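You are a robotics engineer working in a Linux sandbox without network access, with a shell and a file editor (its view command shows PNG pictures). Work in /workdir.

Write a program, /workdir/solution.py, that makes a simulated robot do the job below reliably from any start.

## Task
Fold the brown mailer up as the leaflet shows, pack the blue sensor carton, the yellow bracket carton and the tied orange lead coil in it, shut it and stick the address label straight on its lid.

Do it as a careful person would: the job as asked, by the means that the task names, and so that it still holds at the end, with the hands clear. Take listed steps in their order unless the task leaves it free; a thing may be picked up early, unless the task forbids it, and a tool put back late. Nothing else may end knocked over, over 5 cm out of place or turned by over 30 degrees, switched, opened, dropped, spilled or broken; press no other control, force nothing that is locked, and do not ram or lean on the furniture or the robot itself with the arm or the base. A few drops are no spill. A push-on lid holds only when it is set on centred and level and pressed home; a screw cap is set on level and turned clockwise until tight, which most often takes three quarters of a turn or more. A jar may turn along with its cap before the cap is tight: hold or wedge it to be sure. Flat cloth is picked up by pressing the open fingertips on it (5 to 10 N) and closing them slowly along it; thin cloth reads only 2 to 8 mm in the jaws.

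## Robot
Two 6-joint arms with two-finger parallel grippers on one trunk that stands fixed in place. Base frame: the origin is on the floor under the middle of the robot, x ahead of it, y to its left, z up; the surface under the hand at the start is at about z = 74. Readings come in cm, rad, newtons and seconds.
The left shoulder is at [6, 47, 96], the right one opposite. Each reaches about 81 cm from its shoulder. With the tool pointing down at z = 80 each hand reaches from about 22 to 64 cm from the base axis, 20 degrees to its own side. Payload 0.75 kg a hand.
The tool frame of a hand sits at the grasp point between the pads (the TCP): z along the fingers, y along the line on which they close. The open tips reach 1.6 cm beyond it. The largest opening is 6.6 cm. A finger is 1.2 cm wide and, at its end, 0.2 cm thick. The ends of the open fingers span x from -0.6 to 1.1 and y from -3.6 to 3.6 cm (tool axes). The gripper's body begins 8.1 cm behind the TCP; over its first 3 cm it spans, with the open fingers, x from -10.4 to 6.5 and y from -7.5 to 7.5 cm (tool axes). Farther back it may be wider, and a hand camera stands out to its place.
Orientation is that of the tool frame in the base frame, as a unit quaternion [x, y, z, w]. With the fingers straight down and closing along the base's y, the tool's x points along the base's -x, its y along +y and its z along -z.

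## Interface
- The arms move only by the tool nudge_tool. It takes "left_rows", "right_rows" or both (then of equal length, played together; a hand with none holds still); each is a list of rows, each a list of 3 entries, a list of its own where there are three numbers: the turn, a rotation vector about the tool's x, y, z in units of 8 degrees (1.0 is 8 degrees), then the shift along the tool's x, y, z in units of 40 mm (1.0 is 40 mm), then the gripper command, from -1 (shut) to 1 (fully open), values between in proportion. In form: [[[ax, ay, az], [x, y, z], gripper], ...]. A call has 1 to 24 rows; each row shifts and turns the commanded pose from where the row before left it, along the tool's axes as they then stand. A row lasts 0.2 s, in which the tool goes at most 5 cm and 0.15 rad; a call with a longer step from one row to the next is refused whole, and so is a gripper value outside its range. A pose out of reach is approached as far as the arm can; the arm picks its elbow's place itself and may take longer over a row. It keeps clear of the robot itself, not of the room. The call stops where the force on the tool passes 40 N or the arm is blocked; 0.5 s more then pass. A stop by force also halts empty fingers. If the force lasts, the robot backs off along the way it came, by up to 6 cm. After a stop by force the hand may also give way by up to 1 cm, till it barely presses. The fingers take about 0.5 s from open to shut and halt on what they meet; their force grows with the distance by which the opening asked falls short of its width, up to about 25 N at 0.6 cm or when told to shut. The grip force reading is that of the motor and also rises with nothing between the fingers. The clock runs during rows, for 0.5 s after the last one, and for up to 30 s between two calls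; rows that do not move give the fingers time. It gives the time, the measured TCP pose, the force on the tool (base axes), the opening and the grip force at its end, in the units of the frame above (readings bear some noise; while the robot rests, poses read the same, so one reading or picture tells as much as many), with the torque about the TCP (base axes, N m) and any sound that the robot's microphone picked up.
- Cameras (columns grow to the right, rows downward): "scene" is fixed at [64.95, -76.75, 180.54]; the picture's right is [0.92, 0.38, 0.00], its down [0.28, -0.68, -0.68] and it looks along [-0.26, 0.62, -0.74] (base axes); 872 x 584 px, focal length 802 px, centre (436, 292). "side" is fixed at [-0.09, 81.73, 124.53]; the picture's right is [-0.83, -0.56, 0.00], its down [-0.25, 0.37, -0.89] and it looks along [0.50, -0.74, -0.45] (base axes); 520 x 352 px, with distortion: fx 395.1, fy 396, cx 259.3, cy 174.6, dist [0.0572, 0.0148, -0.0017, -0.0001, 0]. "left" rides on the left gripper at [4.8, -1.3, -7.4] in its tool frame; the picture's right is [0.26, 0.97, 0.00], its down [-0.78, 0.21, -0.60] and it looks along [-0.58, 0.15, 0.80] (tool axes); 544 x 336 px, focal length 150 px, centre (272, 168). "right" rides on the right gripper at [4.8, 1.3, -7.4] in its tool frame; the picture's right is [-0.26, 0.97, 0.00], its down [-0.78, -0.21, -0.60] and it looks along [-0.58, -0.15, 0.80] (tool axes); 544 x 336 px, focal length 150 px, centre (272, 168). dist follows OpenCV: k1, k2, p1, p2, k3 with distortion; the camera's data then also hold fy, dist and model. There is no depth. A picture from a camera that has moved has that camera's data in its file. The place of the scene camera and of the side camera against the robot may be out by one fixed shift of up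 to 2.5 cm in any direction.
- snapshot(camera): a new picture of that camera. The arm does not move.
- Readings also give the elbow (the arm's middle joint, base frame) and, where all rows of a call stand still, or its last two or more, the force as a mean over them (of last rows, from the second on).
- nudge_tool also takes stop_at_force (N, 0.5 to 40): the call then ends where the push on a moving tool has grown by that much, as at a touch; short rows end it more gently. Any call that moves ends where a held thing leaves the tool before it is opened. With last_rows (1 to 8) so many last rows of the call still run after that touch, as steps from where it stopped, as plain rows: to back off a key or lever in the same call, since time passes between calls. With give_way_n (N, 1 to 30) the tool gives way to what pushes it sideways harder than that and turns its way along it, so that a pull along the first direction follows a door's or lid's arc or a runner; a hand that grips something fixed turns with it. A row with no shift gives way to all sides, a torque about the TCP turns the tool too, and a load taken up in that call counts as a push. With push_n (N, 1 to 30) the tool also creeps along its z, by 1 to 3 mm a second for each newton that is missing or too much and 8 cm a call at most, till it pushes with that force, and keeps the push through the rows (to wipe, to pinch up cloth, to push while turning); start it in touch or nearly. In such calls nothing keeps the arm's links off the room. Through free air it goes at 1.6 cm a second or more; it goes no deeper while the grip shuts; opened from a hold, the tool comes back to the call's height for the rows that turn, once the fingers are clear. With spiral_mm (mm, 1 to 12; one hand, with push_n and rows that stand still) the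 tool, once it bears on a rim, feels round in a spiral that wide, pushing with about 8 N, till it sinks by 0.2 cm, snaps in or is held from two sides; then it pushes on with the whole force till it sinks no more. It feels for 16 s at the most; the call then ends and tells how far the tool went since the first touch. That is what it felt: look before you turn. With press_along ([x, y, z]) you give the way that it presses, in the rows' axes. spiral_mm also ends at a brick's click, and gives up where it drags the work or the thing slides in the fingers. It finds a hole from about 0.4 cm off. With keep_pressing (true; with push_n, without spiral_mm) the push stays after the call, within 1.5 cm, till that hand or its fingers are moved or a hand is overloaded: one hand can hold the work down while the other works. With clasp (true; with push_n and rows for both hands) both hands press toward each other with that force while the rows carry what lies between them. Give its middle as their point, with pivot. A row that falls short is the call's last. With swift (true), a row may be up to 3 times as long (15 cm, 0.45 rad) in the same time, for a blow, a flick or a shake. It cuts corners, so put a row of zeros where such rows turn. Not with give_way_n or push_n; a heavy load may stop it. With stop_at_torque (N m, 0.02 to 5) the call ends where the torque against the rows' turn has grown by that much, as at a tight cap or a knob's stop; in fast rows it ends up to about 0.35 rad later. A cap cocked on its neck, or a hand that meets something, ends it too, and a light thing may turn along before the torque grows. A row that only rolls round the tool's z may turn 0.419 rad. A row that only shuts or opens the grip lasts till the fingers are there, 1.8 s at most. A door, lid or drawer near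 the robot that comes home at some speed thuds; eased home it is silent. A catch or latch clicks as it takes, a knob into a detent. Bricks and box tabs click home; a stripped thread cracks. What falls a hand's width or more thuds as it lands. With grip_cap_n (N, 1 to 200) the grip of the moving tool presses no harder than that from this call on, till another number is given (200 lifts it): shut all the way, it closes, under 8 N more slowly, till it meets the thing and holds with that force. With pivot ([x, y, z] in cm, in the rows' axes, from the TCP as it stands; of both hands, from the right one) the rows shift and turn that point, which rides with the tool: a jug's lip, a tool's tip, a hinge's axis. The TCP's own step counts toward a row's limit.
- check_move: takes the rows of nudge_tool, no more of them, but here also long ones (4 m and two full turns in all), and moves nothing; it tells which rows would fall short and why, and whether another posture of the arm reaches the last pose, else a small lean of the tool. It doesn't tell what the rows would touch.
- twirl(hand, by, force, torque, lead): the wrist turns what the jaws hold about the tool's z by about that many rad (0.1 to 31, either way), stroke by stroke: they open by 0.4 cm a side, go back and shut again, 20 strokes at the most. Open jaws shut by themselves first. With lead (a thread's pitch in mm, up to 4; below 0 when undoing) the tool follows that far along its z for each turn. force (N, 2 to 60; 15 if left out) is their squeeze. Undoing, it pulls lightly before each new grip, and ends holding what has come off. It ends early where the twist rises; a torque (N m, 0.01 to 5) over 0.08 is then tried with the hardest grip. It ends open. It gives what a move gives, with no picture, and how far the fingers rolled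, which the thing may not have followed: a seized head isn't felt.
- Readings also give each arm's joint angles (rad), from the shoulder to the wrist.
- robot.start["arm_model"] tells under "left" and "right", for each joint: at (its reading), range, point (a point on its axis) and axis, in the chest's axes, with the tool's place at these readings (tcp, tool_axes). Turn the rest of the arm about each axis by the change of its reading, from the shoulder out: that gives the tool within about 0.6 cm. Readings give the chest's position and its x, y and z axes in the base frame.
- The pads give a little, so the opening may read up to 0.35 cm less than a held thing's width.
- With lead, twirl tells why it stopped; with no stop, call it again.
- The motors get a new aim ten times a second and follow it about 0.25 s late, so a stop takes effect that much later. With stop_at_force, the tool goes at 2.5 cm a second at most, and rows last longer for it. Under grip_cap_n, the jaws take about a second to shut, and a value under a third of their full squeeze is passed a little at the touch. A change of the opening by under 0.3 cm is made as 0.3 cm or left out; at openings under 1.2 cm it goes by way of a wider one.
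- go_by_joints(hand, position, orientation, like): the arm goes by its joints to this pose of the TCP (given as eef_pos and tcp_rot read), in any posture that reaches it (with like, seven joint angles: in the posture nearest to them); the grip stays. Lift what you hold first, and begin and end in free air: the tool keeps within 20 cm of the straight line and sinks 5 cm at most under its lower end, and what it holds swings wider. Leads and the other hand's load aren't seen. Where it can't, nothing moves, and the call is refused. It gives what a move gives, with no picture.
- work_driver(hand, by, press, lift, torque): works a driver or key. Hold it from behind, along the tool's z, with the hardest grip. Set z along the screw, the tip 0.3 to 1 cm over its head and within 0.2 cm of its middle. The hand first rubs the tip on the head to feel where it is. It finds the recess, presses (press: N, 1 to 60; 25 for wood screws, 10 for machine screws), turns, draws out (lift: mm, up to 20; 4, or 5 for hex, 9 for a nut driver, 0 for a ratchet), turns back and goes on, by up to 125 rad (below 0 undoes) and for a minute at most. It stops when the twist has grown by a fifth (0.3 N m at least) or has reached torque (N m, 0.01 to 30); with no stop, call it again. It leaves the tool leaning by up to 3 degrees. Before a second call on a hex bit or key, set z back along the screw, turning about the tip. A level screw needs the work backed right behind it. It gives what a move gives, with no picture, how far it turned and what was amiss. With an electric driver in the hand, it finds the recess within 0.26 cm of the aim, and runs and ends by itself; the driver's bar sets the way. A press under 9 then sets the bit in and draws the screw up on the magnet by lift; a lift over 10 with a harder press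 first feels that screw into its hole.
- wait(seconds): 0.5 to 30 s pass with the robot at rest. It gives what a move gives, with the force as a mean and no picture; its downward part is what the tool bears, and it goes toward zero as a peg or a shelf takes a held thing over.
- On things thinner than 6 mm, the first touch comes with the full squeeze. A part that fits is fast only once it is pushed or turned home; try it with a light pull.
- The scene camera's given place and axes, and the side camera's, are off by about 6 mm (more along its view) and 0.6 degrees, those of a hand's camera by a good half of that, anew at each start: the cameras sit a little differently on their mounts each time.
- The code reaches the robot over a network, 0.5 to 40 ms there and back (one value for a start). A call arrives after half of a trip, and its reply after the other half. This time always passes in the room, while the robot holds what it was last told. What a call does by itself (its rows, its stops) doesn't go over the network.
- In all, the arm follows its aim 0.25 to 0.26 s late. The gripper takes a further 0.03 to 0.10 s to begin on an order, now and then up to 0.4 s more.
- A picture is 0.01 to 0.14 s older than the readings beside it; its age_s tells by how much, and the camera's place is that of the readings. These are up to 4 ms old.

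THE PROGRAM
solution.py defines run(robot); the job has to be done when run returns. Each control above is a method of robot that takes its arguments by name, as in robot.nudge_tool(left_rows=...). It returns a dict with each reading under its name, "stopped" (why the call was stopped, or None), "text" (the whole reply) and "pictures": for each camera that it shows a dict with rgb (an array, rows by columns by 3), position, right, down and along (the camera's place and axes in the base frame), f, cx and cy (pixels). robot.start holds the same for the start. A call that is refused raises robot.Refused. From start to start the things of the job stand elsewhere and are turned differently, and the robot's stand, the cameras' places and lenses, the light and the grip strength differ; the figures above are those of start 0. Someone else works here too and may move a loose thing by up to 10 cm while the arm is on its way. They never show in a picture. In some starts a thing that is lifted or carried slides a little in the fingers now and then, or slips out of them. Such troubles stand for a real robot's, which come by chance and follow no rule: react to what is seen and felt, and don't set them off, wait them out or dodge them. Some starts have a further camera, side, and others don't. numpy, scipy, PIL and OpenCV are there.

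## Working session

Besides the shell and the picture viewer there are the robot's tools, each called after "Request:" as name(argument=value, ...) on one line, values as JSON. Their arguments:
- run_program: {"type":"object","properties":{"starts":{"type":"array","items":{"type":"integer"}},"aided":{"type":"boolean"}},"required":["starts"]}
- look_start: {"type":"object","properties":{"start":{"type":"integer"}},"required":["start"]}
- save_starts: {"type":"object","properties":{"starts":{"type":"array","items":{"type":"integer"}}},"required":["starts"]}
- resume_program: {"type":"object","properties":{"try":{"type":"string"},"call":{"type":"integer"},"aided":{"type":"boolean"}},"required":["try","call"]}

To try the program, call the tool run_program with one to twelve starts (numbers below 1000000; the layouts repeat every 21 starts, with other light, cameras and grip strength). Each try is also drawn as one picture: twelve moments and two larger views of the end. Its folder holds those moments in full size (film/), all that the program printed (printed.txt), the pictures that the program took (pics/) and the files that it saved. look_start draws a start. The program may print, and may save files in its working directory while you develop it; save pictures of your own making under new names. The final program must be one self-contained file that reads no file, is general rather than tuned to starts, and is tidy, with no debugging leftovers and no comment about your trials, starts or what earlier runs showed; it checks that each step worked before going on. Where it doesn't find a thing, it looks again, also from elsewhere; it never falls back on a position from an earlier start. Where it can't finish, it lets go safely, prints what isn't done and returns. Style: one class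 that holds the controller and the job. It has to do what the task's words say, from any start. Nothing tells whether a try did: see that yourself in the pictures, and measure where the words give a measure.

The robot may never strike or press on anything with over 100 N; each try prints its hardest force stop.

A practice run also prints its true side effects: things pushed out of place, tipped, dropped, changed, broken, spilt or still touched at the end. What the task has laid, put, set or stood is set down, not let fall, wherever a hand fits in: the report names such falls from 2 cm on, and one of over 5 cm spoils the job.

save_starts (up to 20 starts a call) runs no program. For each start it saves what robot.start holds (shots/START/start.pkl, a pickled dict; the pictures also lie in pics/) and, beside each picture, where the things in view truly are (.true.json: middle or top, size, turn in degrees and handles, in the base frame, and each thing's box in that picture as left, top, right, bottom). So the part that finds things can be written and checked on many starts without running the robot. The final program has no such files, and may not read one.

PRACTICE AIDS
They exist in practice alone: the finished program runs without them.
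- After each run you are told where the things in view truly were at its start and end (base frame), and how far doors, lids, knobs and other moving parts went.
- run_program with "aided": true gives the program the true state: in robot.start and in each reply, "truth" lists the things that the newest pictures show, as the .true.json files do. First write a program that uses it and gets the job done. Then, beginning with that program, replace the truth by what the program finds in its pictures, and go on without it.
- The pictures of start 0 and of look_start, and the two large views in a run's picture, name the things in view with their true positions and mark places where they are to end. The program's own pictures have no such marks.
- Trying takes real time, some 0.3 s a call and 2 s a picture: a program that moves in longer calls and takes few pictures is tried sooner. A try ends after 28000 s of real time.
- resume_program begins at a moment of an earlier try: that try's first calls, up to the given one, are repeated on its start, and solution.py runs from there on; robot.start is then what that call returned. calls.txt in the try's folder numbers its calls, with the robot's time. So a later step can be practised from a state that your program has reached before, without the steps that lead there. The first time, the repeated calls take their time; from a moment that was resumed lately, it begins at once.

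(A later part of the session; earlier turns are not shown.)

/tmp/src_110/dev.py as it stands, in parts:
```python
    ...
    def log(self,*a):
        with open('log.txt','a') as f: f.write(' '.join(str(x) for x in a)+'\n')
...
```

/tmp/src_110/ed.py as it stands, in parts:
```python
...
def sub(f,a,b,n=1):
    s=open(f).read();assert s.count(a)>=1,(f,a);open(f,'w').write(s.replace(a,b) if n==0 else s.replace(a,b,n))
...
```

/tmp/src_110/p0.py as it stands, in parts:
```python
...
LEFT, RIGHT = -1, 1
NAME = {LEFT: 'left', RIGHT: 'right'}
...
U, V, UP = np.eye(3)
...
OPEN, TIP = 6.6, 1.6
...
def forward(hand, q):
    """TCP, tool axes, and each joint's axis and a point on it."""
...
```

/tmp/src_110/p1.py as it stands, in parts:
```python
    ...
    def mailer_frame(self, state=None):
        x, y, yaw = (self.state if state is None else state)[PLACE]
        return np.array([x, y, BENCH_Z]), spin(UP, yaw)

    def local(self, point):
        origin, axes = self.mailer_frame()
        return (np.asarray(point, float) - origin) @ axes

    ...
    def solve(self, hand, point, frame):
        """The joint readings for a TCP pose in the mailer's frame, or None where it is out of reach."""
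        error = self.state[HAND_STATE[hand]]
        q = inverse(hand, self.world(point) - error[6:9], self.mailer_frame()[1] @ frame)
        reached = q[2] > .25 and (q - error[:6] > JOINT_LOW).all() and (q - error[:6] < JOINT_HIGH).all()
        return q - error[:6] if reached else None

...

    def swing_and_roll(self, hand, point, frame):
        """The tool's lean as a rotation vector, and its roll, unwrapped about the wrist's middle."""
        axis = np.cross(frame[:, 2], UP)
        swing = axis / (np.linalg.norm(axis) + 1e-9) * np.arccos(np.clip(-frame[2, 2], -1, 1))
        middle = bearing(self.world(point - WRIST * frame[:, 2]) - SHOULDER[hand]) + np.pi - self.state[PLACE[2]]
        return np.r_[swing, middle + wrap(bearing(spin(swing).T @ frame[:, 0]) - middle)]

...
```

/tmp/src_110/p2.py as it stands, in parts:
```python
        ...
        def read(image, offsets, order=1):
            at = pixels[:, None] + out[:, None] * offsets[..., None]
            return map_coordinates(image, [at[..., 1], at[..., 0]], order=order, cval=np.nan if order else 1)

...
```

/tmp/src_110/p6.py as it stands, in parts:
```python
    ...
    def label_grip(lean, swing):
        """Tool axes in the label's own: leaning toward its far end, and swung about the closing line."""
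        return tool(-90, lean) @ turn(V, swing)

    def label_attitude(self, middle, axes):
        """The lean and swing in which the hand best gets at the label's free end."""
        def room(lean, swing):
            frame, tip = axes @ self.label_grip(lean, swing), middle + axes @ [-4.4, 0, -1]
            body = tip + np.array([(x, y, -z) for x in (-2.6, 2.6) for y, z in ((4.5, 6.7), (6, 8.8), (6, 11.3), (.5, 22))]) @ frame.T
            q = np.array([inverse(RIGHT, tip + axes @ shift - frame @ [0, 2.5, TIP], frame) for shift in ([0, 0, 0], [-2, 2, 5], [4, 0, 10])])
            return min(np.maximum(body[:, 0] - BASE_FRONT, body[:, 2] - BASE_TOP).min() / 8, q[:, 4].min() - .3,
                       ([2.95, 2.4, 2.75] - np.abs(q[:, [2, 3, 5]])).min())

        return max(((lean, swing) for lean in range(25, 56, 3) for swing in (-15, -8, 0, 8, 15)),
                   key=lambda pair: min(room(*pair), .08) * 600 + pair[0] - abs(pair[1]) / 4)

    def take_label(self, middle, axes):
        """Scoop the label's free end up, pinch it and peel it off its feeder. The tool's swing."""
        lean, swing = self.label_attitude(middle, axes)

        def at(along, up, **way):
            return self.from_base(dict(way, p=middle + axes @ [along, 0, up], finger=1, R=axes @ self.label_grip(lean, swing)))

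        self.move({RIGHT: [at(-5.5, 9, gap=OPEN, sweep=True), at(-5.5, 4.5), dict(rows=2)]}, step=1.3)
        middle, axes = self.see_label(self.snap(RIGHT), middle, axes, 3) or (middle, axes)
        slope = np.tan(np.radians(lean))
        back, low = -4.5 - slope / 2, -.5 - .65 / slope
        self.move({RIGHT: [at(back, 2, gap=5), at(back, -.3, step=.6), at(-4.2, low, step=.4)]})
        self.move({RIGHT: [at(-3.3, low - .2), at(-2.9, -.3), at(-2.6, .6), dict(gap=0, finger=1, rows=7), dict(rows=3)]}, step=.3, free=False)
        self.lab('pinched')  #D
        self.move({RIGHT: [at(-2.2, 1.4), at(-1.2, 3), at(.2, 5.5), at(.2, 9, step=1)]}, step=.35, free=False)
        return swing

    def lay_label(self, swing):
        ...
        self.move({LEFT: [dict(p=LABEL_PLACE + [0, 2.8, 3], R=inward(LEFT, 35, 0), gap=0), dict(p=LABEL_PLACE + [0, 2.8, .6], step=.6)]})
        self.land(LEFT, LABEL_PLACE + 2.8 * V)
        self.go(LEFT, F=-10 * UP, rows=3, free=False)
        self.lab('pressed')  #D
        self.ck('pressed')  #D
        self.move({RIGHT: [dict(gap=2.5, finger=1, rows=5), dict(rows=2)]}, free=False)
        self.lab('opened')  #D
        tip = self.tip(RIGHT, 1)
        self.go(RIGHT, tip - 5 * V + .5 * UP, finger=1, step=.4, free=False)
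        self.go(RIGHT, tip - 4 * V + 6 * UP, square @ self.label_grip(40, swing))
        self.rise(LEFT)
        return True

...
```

```bash
cd /workdir/src; cat > /tmp/e1.py <<'E'
exec(open('/workdir/src/ed.py').read())
sub('p1.py','''    def swing_and_roll(self''','''    def keeps_clear(self, hand, point, frame):
        """Whether the arm can take a TCP pose in the mailer's frame without meeting the robot's own body."""
        q = self.solve(hand, point, frame)
        if q is None:
            return False
        (start, axes), (end, end_axes) = self.command[hand], forward(hand, q)[:2]
        row = [(Rotation.from_matrix(axes.T @ end_axes).as_rotvec(degrees=True) / 8).tolist(), ((end - start) @ axes / 4).tolist(), 1]
        return 'fall short' not in self.robot.check_move(**{NAME[hand] + '_rows': [row]})['text']

    def swing_and_roll(self''')
sub('p6.py','''        return max(((lean, swing) for lean in range(25, 56, 3) for swing in (-15, -8, 0, 8, 15)),
                   key=lambda pair: min(room(*pair), .08) * 600 + pair[0] - abs(pair[1]) / 4)
''','''        def clear(lean, swing):
            frame, square = axes @ self.label_grip(lean, swing), self.mailer_frame()[1]
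            return self.keeps_clear(RIGHT, self.local(middle + axes @ [-6, 0, -1] - frame @ [0, 2.5, TIP]), square.T @ frame)

        ranked = sorted(((lean, swing) for lean in range(25, 56, 3) for swing in (-15, -8, 0, 8, 15)),
                        key=lambda pair: abs(pair[1]) / 4 - pair[0] - min(room(*pair), .08) * 600)
        self.log('  best', ranked[0])  #D
        return next((pair for pair in ranked[:20] if room(*pair) > min(room(*ranked[0]), .08) - .03 and clear(*pair)), ranked[0])
''')
sub('p6.py','''        lean, swing = self.label_attitude(middle, axes)
''','''        lean, swing = self.label_attitude(middle, axes)
        self.log('  attitude', lean, swing)  #D
''')
sub('p6.py','tip - 5 * V + .5 * UP','tip - 4.3 * V + .5 * UP')
sub('p6.py','tip - 4 * V + 6 * UP','tip - 3.6 * V + 6 * UP')
E
python3 /tmp/e1.py; cat ed.py mk.py xj.py; sed -n 1,200p dev.py; cat t13.py dry.py
```

```text
import re
def sub(f,a,b,n=1):
    s=open(f).read();assert s.count(a)>=1,(f,a);open(f,'w').write(s.replace(a,b) if n==0 else s.replace(a,b,n))
def fn(f,name,new):
    s=open(f).read();m=re.search(r'    (@staticmethod\n    )?def '+name+r'\(.*?(?=\n    def |\n    @static|\n    # ---|\Z)',s,re.S);assert m,name
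    open(f,'w').write(s[:m.start()]+new.strip('\n')+'\n'*bool(new.strip())+s[m.end()+(not new.strip()):])
# mk.py exp.py[:upto] [run_prefix ckname]
import sys,glob,base64,zlib,pickle
src=''.join(open(f).read() for f in sorted(glob.glob('/workdir/src/p[0-9].py')))+open('/workdir/src/dev.py').read()
res='';x,_,upto=sys.argv[1].partition(':')
if len(sys.argv)>2:
    f=glob.glob(f'/workdir/runs/{sys.argv[2]}*/ck_{sys.argv[3]}.pkl')[0];raw=open(f,'rb').read();res=base64.b64encode(zlib.compress(raw)).decode();print(f,'call',pickle.loads(raw)[0],len(res))
open('/workdir/solution.py','w').write(src+f'RESUME={res!r}\nUPTO={upto or 13}\n'+open(x).read())
compile(open('/workdir/solution.py').read(),'s','exec')
def experiment(b,upto=UPTO):
    for i,(what,step) in list(enumerate(b.steps()))[getattr(b,'stage',0):upto]:
        b.log('##',i,what);b.quiet=i>9;step();b.stage=i+1;b.ck('s%d'%(i+1))
    if upto>12:
        for h in NAME: b.withdraw(h)
        b.log('DONE')

    # dev harness
    def log(self,*a):
        with open('log.txt','a') as f: f.write(' '.join(str(x) for x in a)+'\n')
    def heard(self):
        s=[v for k,v in self.last.items() if 'sound' in k or 'hear' in k]
        if s: self.log('   SOUND',self.robot.n,s)
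    def short(self,n): return n if isinstance(n,str) else n[0].replace('front ','f').replace('back ','b')+'LR'[n[1]>0]
    def true_state(self):
        th={t['name']:t for t in self.robot.truth};m=th.get('brown mailer');ang={}
        for n in CREASE:
            k=n if isinstance(n,str) else NAME[n[1]]+' '+n[0]
            k=k.replace('outer','outer wall').replace('inner','inner wall').replace('ridge','wall top').replace('wing','lid wing').replace('tuck','tuck flap')
            if k in('front','back'):k+=' wall'
            if 'brown mailer '+k in th: ang[n]=th['brown mailer '+k]['now']
        return m,ang
    def tell(self,tag=''):
        m,ang=self.true_state()
        if m: self.log(f' #{self.robot.n} pic{self.robot.pics} {tag} TRUE',m['centre'][:2],m['yaw'],'tilt %s'%m['tilt'] if m['tilt'] else '',' '.join(f'{self.short(n)}={a:.0f}' for n,a in ang.items() if abs(a)>1.5 and not(getattr(self,"quiet",0) and n not in("lid","tuck") and n[0]!="wing")))
    def peek(self,tag='',cam='scene'):
        self.robot.snapshot(camera=cam)
        if getattr(self,'quiet',0):
            T={t['name']:t for t in self.robot.truth}
            for c in('left','right'):
                if not all('brown mailer '+k in T for k in('lid','tuck flap','left lid wing','right lid wing')):
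                    self.robot.snapshot(camera=c);T.update({t['name']:t for t in self.robot.truth})
            self.robot.truth=list(T.values())
        self.tell(tag)
    def seen(self,view,state,miss,fits):
        m,ang=self.true_state();im=cv2.resize(np.ascontiguousarray(view['rgb'][...,::-1]),None,fx=2,fy=2,interpolation=cv2.INTER_CUBIC)
        for P,c in zip(self.dbg,((0,0,255),(0,255,0))):
            for p in P: cv2.circle(im,tuple(int(x) for x in np.clip(p*2+1,-99,2000)),1,c,-1)
        os.makedirs('fit',exist_ok=True);cv2.imwrite('fit/%03d.jpg'%self.robot.pics,im)
        e=state[PLACE]*[1,1,180/np.pi]
        self.log(f' look pic{self.robot.pics} {NAME[view["hand"]][0]}','ok' if fits else 'BAD',len(miss),'%.2f'%(np.median(np.abs(miss)) if len(miss) else 9),e.round(1),('err %s'%(e-[*m['centre'][:2],m['yaw']]).round(1)) if m else '',
            ' '.join(f'{self.short(n)}={np.degrees(state[i]):.0f}'+(f'({ang[n]:.0f})' if n in ang else '') for n,i in CREASE.items() if abs(state[i])>.06 or abs(ang.get(n,0))>3))
    def rep(self,tag,*hands,finger=0):
        for h in hands:
            self.log(f'  {self.robot.n} t={self.last["time"]:.0f} {tag} {NAME[h][0]} tip',self.tip(h,finger).round(1),'err',(self.pose(h)[0]-self.pose(h,self.aim[h])[0]).round(1),'F',self.felt(h).round(0),'gap',self.opening(h),self.last[NAME[h]+'_finger_force'])
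    def cheat(self):
        m,ang=self.true_state();self.state[PLACE]=[*m['centre'][:2],np.radians(m['yaw'])]
    def ck(self,name):
        d={k:v for k,v in self.__dict__.items() if k not in('robot','last','dbg','views','tips')};d['views']=[];d['tips']=[]
        while os.path.exists(f'ck_{name}.pkl'): name+='2'
        pickle.dump((self.robot.n,self.robot.pics,d),open(f'ck_{name}.pkl','wb'));self.log('== ck',name,self.robot.n,'t=%.0f'%self.last['time'])

import os,pickle,base64,zlib,traceback
np.set_printoptions(precision=2,suppress=True,linewidth=200)
class Rec:
    def __init__(s,r):
        s._r=r;s.start=r.start;s.Refused=r.Refused;s._f=open('rec.pkl','wb');s.n=0;s.pics=0;s.truth=r.start.get('truth',[])
    def __getattr__(s,n):
        def f(**kw):
            out=getattr(s._r,n)(**kw);s.n+=1
            if out.get('pictures'): s.pics+=1;s.truth=out.get('truth',[])
            pickle.dump((s.n,n,kw,{k:v for k,v in out.items() if k!='pictures'}),s._f);s._f.flush();return out
        return f
def run(robot):
    r=Rec(robot)
    if RESUME:
        b=MailerJob.__new__(MailerJob);r.n,r.pics,d=pickle.loads(zlib.decompress(base64.b64decode(RESUME)));b.clicks=0;b.packing=False;b.unsure=set();b.__dict__.update(d);b.robot=r
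        b.last=robot.start if 'left_eef_pos' in robot.start else r.wait(seconds=.5)
    else: b=MailerJob(r)
    try: experiment(b)
    except Exception: b.log('EXC',*[l.strip() for l in traceback.format_exc().split('\n') if 'File' in l or 'Error' in l or 'Refused' in l][1:])
    b.log('end t=%.0f calls %d'%(b.last['time'],r.n))
def told(b,*names):
    for n in names:
        t=[t for t in b.robot.truth if n in t['name']]
        if n in b.goods:
            m,a=b.goods[n];b.log('  goods',b.robot.n,'pic',b.robot.pics,n[:6],m[:2].round(1),getattr(b,'fits',''),*(('err',(m-t[0]['centre'])[:2].round(1),round((np.degrees(np.arctan2(a[1,0],a[0,0]))-t[0]['yaw'])%180-90),'z',t[0]['centre'][2],'tilt',t[0]['tilt'],'loc',b.local(t[0]['centre'])[:2].round(1)) if t else ()))
def lab(b,tag='',cams=()):
    for c in cams: b.robot.snapshot(camera=c)
    t=[t for t in b.robot.truth if t['name']=='address label']
    b.log(' ',b.robot.n,'label',tag,[[v for k,v in x.items() if k not in('name','box','size')] for x in t],'F',b.felt(RIGHT).round(),'gap',b.opening(RIGHT),'err',(b.pose(RIGHT)[0]-b.pose(RIGHT,b.aim[RIGHT])[0]).round(1))
MailerJob.told=told;MailerJob.lab=lab
exec(open('/workdir/src/dry.py').read())
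def truth(s):
    T={}
    for f in glob.glob(f'/workdir/shots/{s}/pics/*.true.json'):
        d=json.load(open(f));T.update({t['name']:t for t in d['things']})
    return T
class Q(Dry):
    quick=True
    def snap(s,h): return s.v0[h>0]
    def absorb(s,v): return True
    def sight_fingertips(s,v): pass
    def told(s,*a): pass
    def lab(s,*a): pass
    def rep(s,*a,**k): pass
    def measure_bench(s,v): MailerJob.measure_bench(s,s.v0)
    def plan(s,v): return MailerJob.plan(s,s.v0)
    def see_goods(s,v,n,l=0): return None if l else s.G[n]
    def find_blank(s,v): m=s.T['brown mailer'];return [*m['centre'][:2],np.radians(m['yaw'])]
    def opening(s,h): return s.gap.get(h,6.6) or (.18,3.5,.9)[s.carry]
    carry=0
    def pick(s,n,a):
        s.carry=1;g=MailerJob.pick(s,n,a);s.grip=g;return g
    def release(s,n):
        own=s.mailer_frame()[1]@s.pose(LEFT)[1]@s.grip.T;s.G[n]=(s.world(s.tip(LEFT))-own@GOODS[n][1][0],own);s.out.append(n[0]+str(s.G[n][0][:2].round().astype(int)));MailerJob.release(s,n);s.carry=0
    def shove(s,n,g,f): MailerJob.shove(s,n,g,f);s.G[n]=s.goods[n];s.out.append('shove '+n[0])
    def label_attitude(s,*a): r=MailerJob.label_attitude(s,*a);s.out.append(str(r));return r
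    def drag(s,*a): s.out.append('drag');MailerJob.drag(s,*a)
    def pinch_ear(s,e): MailerJob.pinch_ear(s,e);return 78 if e>0 else 88
    def roll_wall(s,h,p): s.carry=2;MailerJob.roll_wall(s,h,p);s.clicks=2;s.carry=0;return .9
    def sticks_out(s,*a): return False
    def press_lid(s,h): MailerJob.press_lid(s,h);s.pressed=1;return True
    pressed=0
    def view_lid(s,a,*o):
        MailerJob.view_lid(s,a,*o)
        if s.pressed: s.expect({'lid':90},1)
    def see_label(s,v,near,axes,w):
        if abs(near[2]-LABEL_Z)<.01: t=s.T['address label'];return np.array(t['centre']),turn(UP,t['yaw']+90)
        return near,axes
    def move(s,ways,step=3.,free=True,**o):
        if not s.quick: return Dry.move(s,ways,step,free)
        T={h:s.trace(h,w if isinstance(w,list) else [w],step) for h,w in ways.items()}
        for h,t in T.items(): s.aim[h],s.gap[h],s.force[h]=t[-1]
        return True
a,z=map(int,sys.argv[2].split('-')) if len(sys.argv)>2 else (99,99)
for s in eval(sys.argv[1]):
    b=Q(Fake(pickle.load(open(f'/workdir/shots/{s}/start.pkl','rb'))));b.T=truth(s);b.out=[]
    b.v0=[b.prepare(h,dict(b.last['pictures'][NAME[h]])) for h in NAME]
    b.G={n:(np.array(t['centre']),turn(UP,t['yaw']-90)) for n in GOODS for k,t in b.T.items() if n in k}
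    for i,(w,f) in enumerate(b.steps()):
        b.quick=not a<=i<=z
        try: f()
        except RuntimeError as e: b.out.append('FAIL '+w+' '+' '.join(re.findall(r'line \d+, in (\w+)',traceback.format_exc())[1:])+str(e));break
    print(s,b.bench_edge,round(b.leaflet),*b.out)
exec(open('/workdir/src/off.py').read())
import sys
from scipy.spatial import cKDTree
def box(x,y,s): 
    g=[np.linspace(a,b,int((b-a)/.8)+2) for a,b in(x,y,s)];P=np.array(np.meshgrid(*g)).reshape(3,-1).T;P[:,2]=1.6-P[:,2];return P
def hull(h,g):
    H=dict(rail=box((-2.2,3),(-7.5,7.5),(8.8,11.3)),cam=box((3,6.3),(h*1.3-2,h*1.3+2),(8.5,12.5)),d405=np.vstack([box((-11.5,-6.5),(-2.3,2.3),(11.2,15.5)),box((-6.5,-2),(-1.5,1.5),(11.2,14))]),wrist=box((-3,3),(-3,3),(11.3,24)))
    H['finger']=np.vstack([box((-.3-.33*t,.85+.26*t),(g/2+.087*t,g/2+.2+.49*t),(s,s+.01))*[1,k,1] for k in(-1,1) for s in np.arange(0,8.8,.7) for t in[min(s,6.7)]])
    return H
class Dry(MailerJob):
    skip=()
    def log(s,*a):
        if str(a[0])=='SWEPT': s.out.append('SWEPT:'+sys._getframe(3).f_code.co_name+str(np.degrees(a[3]).round())+str(np.degrees(s.solve(a[1],a[2]['p']-TIP*a[2].get('R',s.pose(a[1],a[3])[1])[:,2],a[2].get('R',s.pose(a[1],a[3])[1]))).round()))
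        if str(a[0])=='unreachable': print(a[0],a[1],a[2].get('p'),a[3],np.degrees(a[4]).round())
    def peek(s,*a): pass
    def ck(s,n): pass
    def true_state(s): return dict(centre=[0,0],yaw=0,tilt=0),{}
    def look(s,*h): return len(h)
    def joints(s,h): return s.aim[h] if h in s.aim else MailerJob.joints(s,h)
    def opening(s,h): return max(s.gap.get(h,6.6),.18)
    def land(s,h,p,finger=0): s.go(h,p,finger=finger)
    def cloud(s,h,q,g):
        p,R=s.pose(h,q);return {k:s.world(p+v@R.T) for k,v in hull(h,g).items()}
    def move(s,ways,step=3.,free=True,**o):
        T={h:s.trace(h,w if isinstance(w,list) else [w],step) for h,w in ways.items()};N=max(map(len,T.values()));worst={}
        pts={}
        for n,(F,sh) in s.panels(s.state).items():
            O=np.array(PANELS[n][3],'f4');G=np.mgrid[O[:,0].min():O[:,0].max()+.01:.4,O[:,1].min():O[:,1].max()+.01:.4].reshape(2,-1).T
            G=G[[cv2.pointPolygonTest(O,(float(a),float(b)),False)>=0 for a,b in G]] if n not in CACHE else CACHE[n];CACHE[n]=G;pts[n]=cKDTree(G@F[:,:2].T+sh)
        def w(k,d): worst[k]=min(worst.get(k,9),d)
        for i in range(N):
            C={h:s.cloud(h,*(T[h][((i+1)*len(T[h])-1)//N][:2] if h in T else (s.aim[h],s.gap[h]))) for h in NAME}
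            for h in T:
                q=T[h][((i+1)*len(T[h])-1)//N][0];mg=np.minimum(q-JOINT_LOW,JOINT_HIGH-q);w((NAME[h][0],'limit%d'%(mg.argmin()+1)),mg.min()*5);other=cKDTree(np.vstack(list(C[-h].values())))
                for k,P in C[h].items():
                    w((NAME[h][0],k,'hand'),other.query(P,distance_upper_bound=3)[0].min()-.5)
                    w((NAME[h][0],k,'plate'),np.maximum(P[:,0]-17.6,P[:,2]-83.3).min())
                    w((NAME[h][0],k,'block'),np.maximum(P[:,1]+25,P[:,2]-81.8).min())
                    if k!='finger': w((NAME[h][0],k,'table'),P[:,2].min()-74.3)
                    for n,t in pts.items():
                        if k!='finger' or (free and n not in('floor',) and t.data[:,2].max()>75): w((NAME[h][0],k,s.short(n)),t.query(P,distance_upper_bound=3)[0].min()-.4)
        for h,t in T.items(): s.aim[h],s.gap[h],s.force[h]=t[-1]
        bad={' '.join(k):round(float(d),1) for k,d in worst.items() if d<.6}
        f=sys._getframe(1);names=[]
        while f and len(names)<3 and f.f_code.co_name!='<module>': names.append(f'{f.f_code.co_name}:{f.f_lineno}');f=f.f_back
        if bad and not names[0].startswith(('go','land','rise')): print('<'.join(names),bad)
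        return True
CACHE={}
def dry(x,y,**ang):
    b=Dry(Fake(pickle.load(open('/workdir/shots/20/start.pkl','rb'))));b.state[PLACE]=[x,y,-np.pi/2]
    for h in NAME: b.aim[h]=b.solve(h,np.array([h*20,0,16.]),inward(h,35))
    return b
```

```bash
cd /workdir/src; sed -i 's/^    def peek(s,\*a): pass/    def peek(s,*a): pass\n    def keeps_clear(s,*a): return True/' dry.py; python3 mk.py xj.py 110_start78 s12
```

```text
/workdir/runs/110_start78/ck_s12.pkl call 440 27264
```

Request:
resume_program(try="110_start78", call=440, aided=true)

```text
start 78: the program ran to its end; ended at 857 s after 46 calls; force stops 0; side effects: none; picture: runs/112_start78/film.png
truly, at the start (base frame, cm): brown mailer middle [31.0, 4.3, 74.1], turned -69.0 degrees; blue sensor carton middle [32.7, 34.2, 74.9], turned -121.0 degrees; brown mailer inside top [31.4, 4.5, 74.3], turned -69.0 degrees; yellow bracket carton middle [51.8, 28.0, 74.9], turned 145.0 degrees; tied orange lead coil middle [43.7, 48.5, 74.8], turned 16.0 degrees; address label middle [33.6, -33.0, 81.5], turned -97.0 degrees; brown mailer right outer wall middle [35.4, -7.1, 74.1], turned to -0.0 degrees (shut 90.0, open 0.0); brown mailer right wall top middle [36.6, -10.1, 74.1], turned to 0.0 degrees (shut 90.0, open 0.0); brown mailer right back ear middle [43.0, -3.3, 74.1], turned to 0.0 degrees (shut 90.0, open 0.0); brown mailer right inner wall middle [37.8, -13.0, 74.1], turned to 0.0 degrees (shut 90.0, open 0.0); brown mailer right front ear middle [27.3, -9.4, 74.1], turned to -0.0 degrees (shut 90.0, open 0.0); brown mailer back wall middle [39.0, 7.5, 74.1], turned to -0.0 degrees (shut 90.0, open 0.0); brown mailer front wall middle [23.0, 1.2, 74.1], turned to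 0.0 degrees (shut 90.0, open 0.0); brown mailer right lid wing middle [50.6, 0.9, 74.1], turned to 0.0 degrees (shut 90.0, open 0.0); brown mailer lid middle [46.8, 10.5, 74.1], turned to -0.0 degrees (shut 90.0, open 0.0); brown mailer left lid wing middle [43.1, 20.2, 74.1], turned to 0.0 degrees (shut 90.0, open 0.0)
truly, at the end (base frame, cm): brown mailer inside top [39.6, 3.4, 74.3], turned -88.0 degrees; address label middle [39.8, 1.1, 79.9], turned -89.0 degrees; label feeder middle [37.9, -33.5, 77.7], turned -97.0 degrees; brown mailer left wall top middle [38.9, 12.4, 80.0], turned to 80.6 degrees (shut 90.0, open 0.0); brown mailer right wall top middle [39.6, -5.7, 79.9], turned to 94.8 degrees (shut 90.0, open 0.0); brown mailer left outer wall middle [38.8, 12.7, 77.1], turned to 89.6 degrees (shut 90.0, open 0.0); brown mailer right outer wall middle [39.6, -6.0, 77.1], turned to 89.6 degrees (shut 90.0, open 0.0); brown mailer left inner wall middle [38.9, 12.0, 77.2], turned to 98.6 degrees (shut 90.0, open 0.0); brown mailer left lid wing middle [38.9, 11.6, 77.6], turned to 88.9 degrees (shut 90.0, open 0.0); brown mailer right lid wing middle [39.6, -4.9, 77.6], turned to 88.3 degrees (shut 90.0, open 0.0); brown mailer right inner wall middle [39.6, -5.3, 77.0], turned to 85.1 degrees (shut 90.0, open 0.0); brown mailer lid middle [39.3, 3.4, 79.7], turned to 91.3 degrees (shut 90.0, open 0.0); brown mailer front wall middle [33.6, 3.1, 77.0], turned to 89.3 degrees (shut 90.0, open 0.0); brown mailer tuck flap middle [33.9, 3.1, 76.9], turned to 88.3 degrees (shut 90.0, open 0.0); brown mailer back wall middle [44.8, 3.6, 77.1], turned to 91.1 degrees (shut 90.0, open 0.0); leaflet middle [71.5, 1.2, 87.3], turned -94.0 degrees
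truly, parts that move: brown mailer right outer wall turns from 90 (shut) to 0 (open) degrees: -0 at the start, -0 to 89.6 on the way, 89.6 at the end; brown mailer right wall top turns from 90 (shut) to 0 (open) degrees: 0 at the start, 0 to 94.8 on the way, 94.8 at the end; brown mailer right back ear turns from 90 (shut) to 0 (open) degrees: 0 at the start, 0 to 0 on the way, 0 at the end; brown mailer right inner wall turns from 90 (shut) to 0 (open) degrees: 0 at the start, 0 to 85.1 on the way, 85.1 at the end; brown mailer right front ear turns from 90 (shut) to 0 (open) degrees: -0 at the start, -0 to -0 on the way, -0 at the end; brown mailer back wall turns from 90 (shut) to 0 (open) degrees: -0 at the start, -0 to 91.3 on the way, 91.1 at the end; brown mailer front wall turns from 90 (shut) to 0 (open) degrees: 0 at the start, 0 to 89.3 on the way, 89.3 at the end; brown mailer right lid wing turns from 90 (shut) to 0 (open) degrees: 0 at the start, 0 to 88.3 on the way, 88.3 at the end
```

```bash
cd /workdir; cat runs/112_start78/log.txt | cut -c1-200
```

```text
## 12 stick the label on
  label [ 33.29 -33.37  81.94] -8.0 0.02
  442 label found [[[33.6, -33.0, 81.5], -97.0, 0, [81.5, 81.6]]] F [-1.  2.  0.] gap 6.58 err [-0.2  0.3  0.1]
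  best (46, 0)
  attitude 46 0
  label [ 32.8 -32.8  82. ] -7.9 0.02
!!! 447 None {1: "row 8 (row 8: the arm would meet the robot's body; short by 0.3 cm and 0.0 rad)"}
  448 label pinched [[[33.6, -33.0, 81.5], -97.0, 0, [81.5, 81.6]]] F [  3. -10.   9.] gap 0.03 err [ 0.1 -0.1  0.2]
 look pic108 l ok 356 0.50 [ 39.5   2.8 -88.5]  front=89(89) back=90(91) lid=92(91) tuck=89(88) fearL=89 bearL=89 outerL=90(90) ridgeL=80(80) innerL=99(99) wingL=90(89) fearR=90 bearR=90 outerR=90(90)
== ck label 451 t=776
   took over 1 None [-0.33 -0.27 -0.64]
 look pic109 l ok 385 0.50 [ 39.5   2.7 -88.7]  front=89(89) back=90(91) lid=87(91) tuck=89 fearL=89 bearL=89 outerL=90(90) ridgeL=80(80) innerL=99(99) wingL=90(89) fearR=90 bearR=90 outerR=90(90) rid
  label [40.76 -0.02 83.41] 2.4 0.05
  456 label hover [[[40.7, 0.8, 83.6], -88.0, 31, [81.6, 85.6]]] F [ 4. -1.  2.] gap 0.03 err [ 0.1  0.  -0.2]
arm [-0.57 -6.65  3.34] 7.443133769200438 [ 0.   -0.53 -1.14]
  457 label touch [[[40.7, 0.8, 83.6], -88.0, 31, [81.6, 85.6]]] F [ 3. -1.  2.] gap 0.03 err [ 0.1  0.2 -0. ]
  458 label laid [[[40.7, 0.8, 83.6], -88.0, 31, [81.6, 85.6]]] F [ 3. -1.  2.] gap 0.03 err [ 0.1  0.2 -0.1]
  461 t=800 land l tip [2.5 2.9 6.3] err [ 0.2 -0.1  0.6] F [-1. -1.  4.] gap 0.0 25.5
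  462 label pressed [[[40.7, 0.8, 83.6], -88.0, 31, [81.6, 85.6]]] F [2. 0. 2.] gap 0.03 err [ 0.1  0.2 -0.2]
== ck pressed 462 t=801
  463 label opened [[[40.7, 0.8, 83.6], -88.0, 31, [81.6, 85.6]]] F [-3. -0. -3.] gap 2.52 err [-0.1 -0.1  0. ]
 look pic110 l ok 216 0.25 [ 39.5   2.8 -88.7]  front=89(89) back=90(91) lid=87(91) tuck=89(88) fearL=89 bearL=89 outerL=90(90) ridgeL=80(81) innerL=99(99) wingL=90(89) fearR=90 bearR=90 outerR=90(90)
  label [40.1   0.47 79.98] -0.8 0.02
  480 label end [[[39.8, 1.1, 79.9], -89.0, 2, [79.7, 80.1]]] F [-1.  1. -1.] gap 6.61 err [-0.   0.3  0.1]
== ck s13 480 t=847
DONE
end t=856 calls 486
```

```bash
cd /workdir/src; cat > /tmp/e1.py <<'E'
exec(open('/workdir/src/ed.py').read())
sub('p6.py','middle + axes @ [-6, 0, -1] - frame','middle + axes @ [-5, 0, -1.3] + [-1.2, .5, -.6] - frame')
E
python3 /tmp/e1.py; python3 mk.py xj.py 110_start78 s12
```

```text
/workdir/runs/110_start78/ck_s12.pkl call 440 27264
```

Request:
resume_program(try="110_start78", call=440, aided=true)

```text
start 78: the program ran to its end; ended at 855 s after 54 calls; force stops 0; side effects: none; picture: runs/113_start78/film.png
truly, at the start (base frame, cm): brown mailer middle [31.0, 4.3, 74.1], turned -69.0 degrees; blue sensor carton middle [32.7, 34.2, 74.9], turned -121.0 degrees; brown mailer inside top [31.4, 4.5, 74.3], turned -69.0 degrees; yellow bracket carton middle [51.8, 28.0, 74.9], turned 145.0 degrees; tied orange lead coil middle [43.7, 48.5, 74.8], turned 16.0 degrees; address label middle [33.6, -33.0, 81.5], turned -97.0 degrees; brown mailer right outer wall middle [35.4, -7.1, 74.1], turned to -0.0 degrees (shut 90.0, open 0.0); brown mailer right wall top middle [36.6, -10.1, 74.1], turned to 0.0 degrees (shut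 90.0, open 0.0); brown mailer right back ear middle [43.0, -3.3, 74.1], turned to 0.0 degrees (shut 90.0, open 0.0); brown mailer right inner wall middle [37.8, -13.0, 74.1], turned to 0.0 degrees (shut 90.0, open 0.0); brown mailer right front ear middle [27.3, -9.4, 74.1], turned to -0.0 degrees (shut 90.0, open 0.0); brown mailer back wall middle [39.0, 7.5, 74.1], turned to -0.0 degrees (shut 90.0, open 0.0); brown mailer front wall middle [23.0, 1.2, 74.1], turned to 0.0 degrees (shut 90.0, open 0.0); brown mailer right lid wing middle [50.6, 0.9, 74.1], turned to 0.0 degrees (shut 90.0, open 0.0); brown mailer lid middle [46.8, 10.5, 74.1], turned to -0.0 degrees (shut 90.0, open 0.0); brown mailer left lid wing middle [43.1, 20.2, 74.1], turned to 0.0 degrees (shut 90.0, open 0.0)
truly, at the end (base frame, cm): brown mailer inside top [39.6, 3.5, 74.3], turned -88.0 degrees; address label middle [39.7, 1.3, 79.9], turned -90.0 degrees; label feeder middle [37.8, -33.5, 77.7], turned -97.0 degrees; brown mailer left wall top middle [38.8, 12.5, 80.0], turned to 80.6 degrees (shut 90.0, open 0.0); brown mailer right wall top middle [39.5, -5.5, 79.9], turned to 94.7 degrees (shut 90.0, open 0.0); brown mailer left outer wall middle [38.8, 12.9, 77.1], turned to 89.6 degrees (shut 90.0, open 0.0); brown mailer left inner wall middle [38.8, 12.2, 77.2], turned to 98.6 degrees (shut 90.0, open 0.0); brown mailer left lid wing middle [38.9, 11.8, 77.6], turned to 88.9 degrees (shut 90.0, open 0.0); brown mailer right outer wall middle [39.5, -5.8, 77.1], turned to 89.6 degrees (shut 90.0, open 0.0); brown mailer right lid wing middle [39.5, -4.7, 77.6], turned to 88.4 degrees (shut 90.0, open 0.0); brown mailer right inner wall middle [39.5, -5.1, 77.0], turned to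 85.1 degrees (shut 90.0, open 0.0); brown mailer lid middle [39.2, 3.5, 79.7], turned to 91.3 degrees (shut 90.0, open 0.0); brown mailer front wall middle [33.5, 3.3, 77.0], turned to 89.3 degrees (shut 90.0, open 0.0); brown mailer tuck flap middle [33.8, 3.3, 76.9], turned to 88.3 degrees (shut 90.0, open 0.0); brown mailer back wall middle [44.8, 3.8, 77.1], turned to 91.1 degrees (shut 90.0, open 0.0)
truly, parts that move: brown mailer right outer wall turns from 90 (shut) to 0 (open) degrees: -0 at the start, -0 to 89.6 on the way, 89.6 at the end; brown mailer right wall top turns from 90 (shut) to 0 (open) degrees: 0 at the start, 0 to 94.8 on the way, 94.7 at the end; brown mailer right back ear turns from 90 (shut) to 0 (open) degrees: 0 at the start, 0 to 0 on the way, 0 at the end; brown mailer right inner wall turns from 90 (shut) to 0 (open) degrees: 0 at the start, 0 to 85.1 on the way, 85.1 at the end; brown mailer right front ear turns from 90 (shut) to 0 (open) degrees: -0 at the start, -0 to -0 on the way, -0 at the end; brown mailer back wall turns from 90 (shut) to 0 (open) degrees: -0 at the start, -0 to 91.3 on the way, 91.1 at the end; brown mailer front wall turns from 90 (shut) to 0 (open) degrees: 0 at the start, 0 to 89.3 on the way, 89.3 at the end; brown mailer right lid wing turns from 90 (shut) to 0 (open) degrees: 0 at the start, 0 to 88.4 on the way, 88.4 at the end
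```

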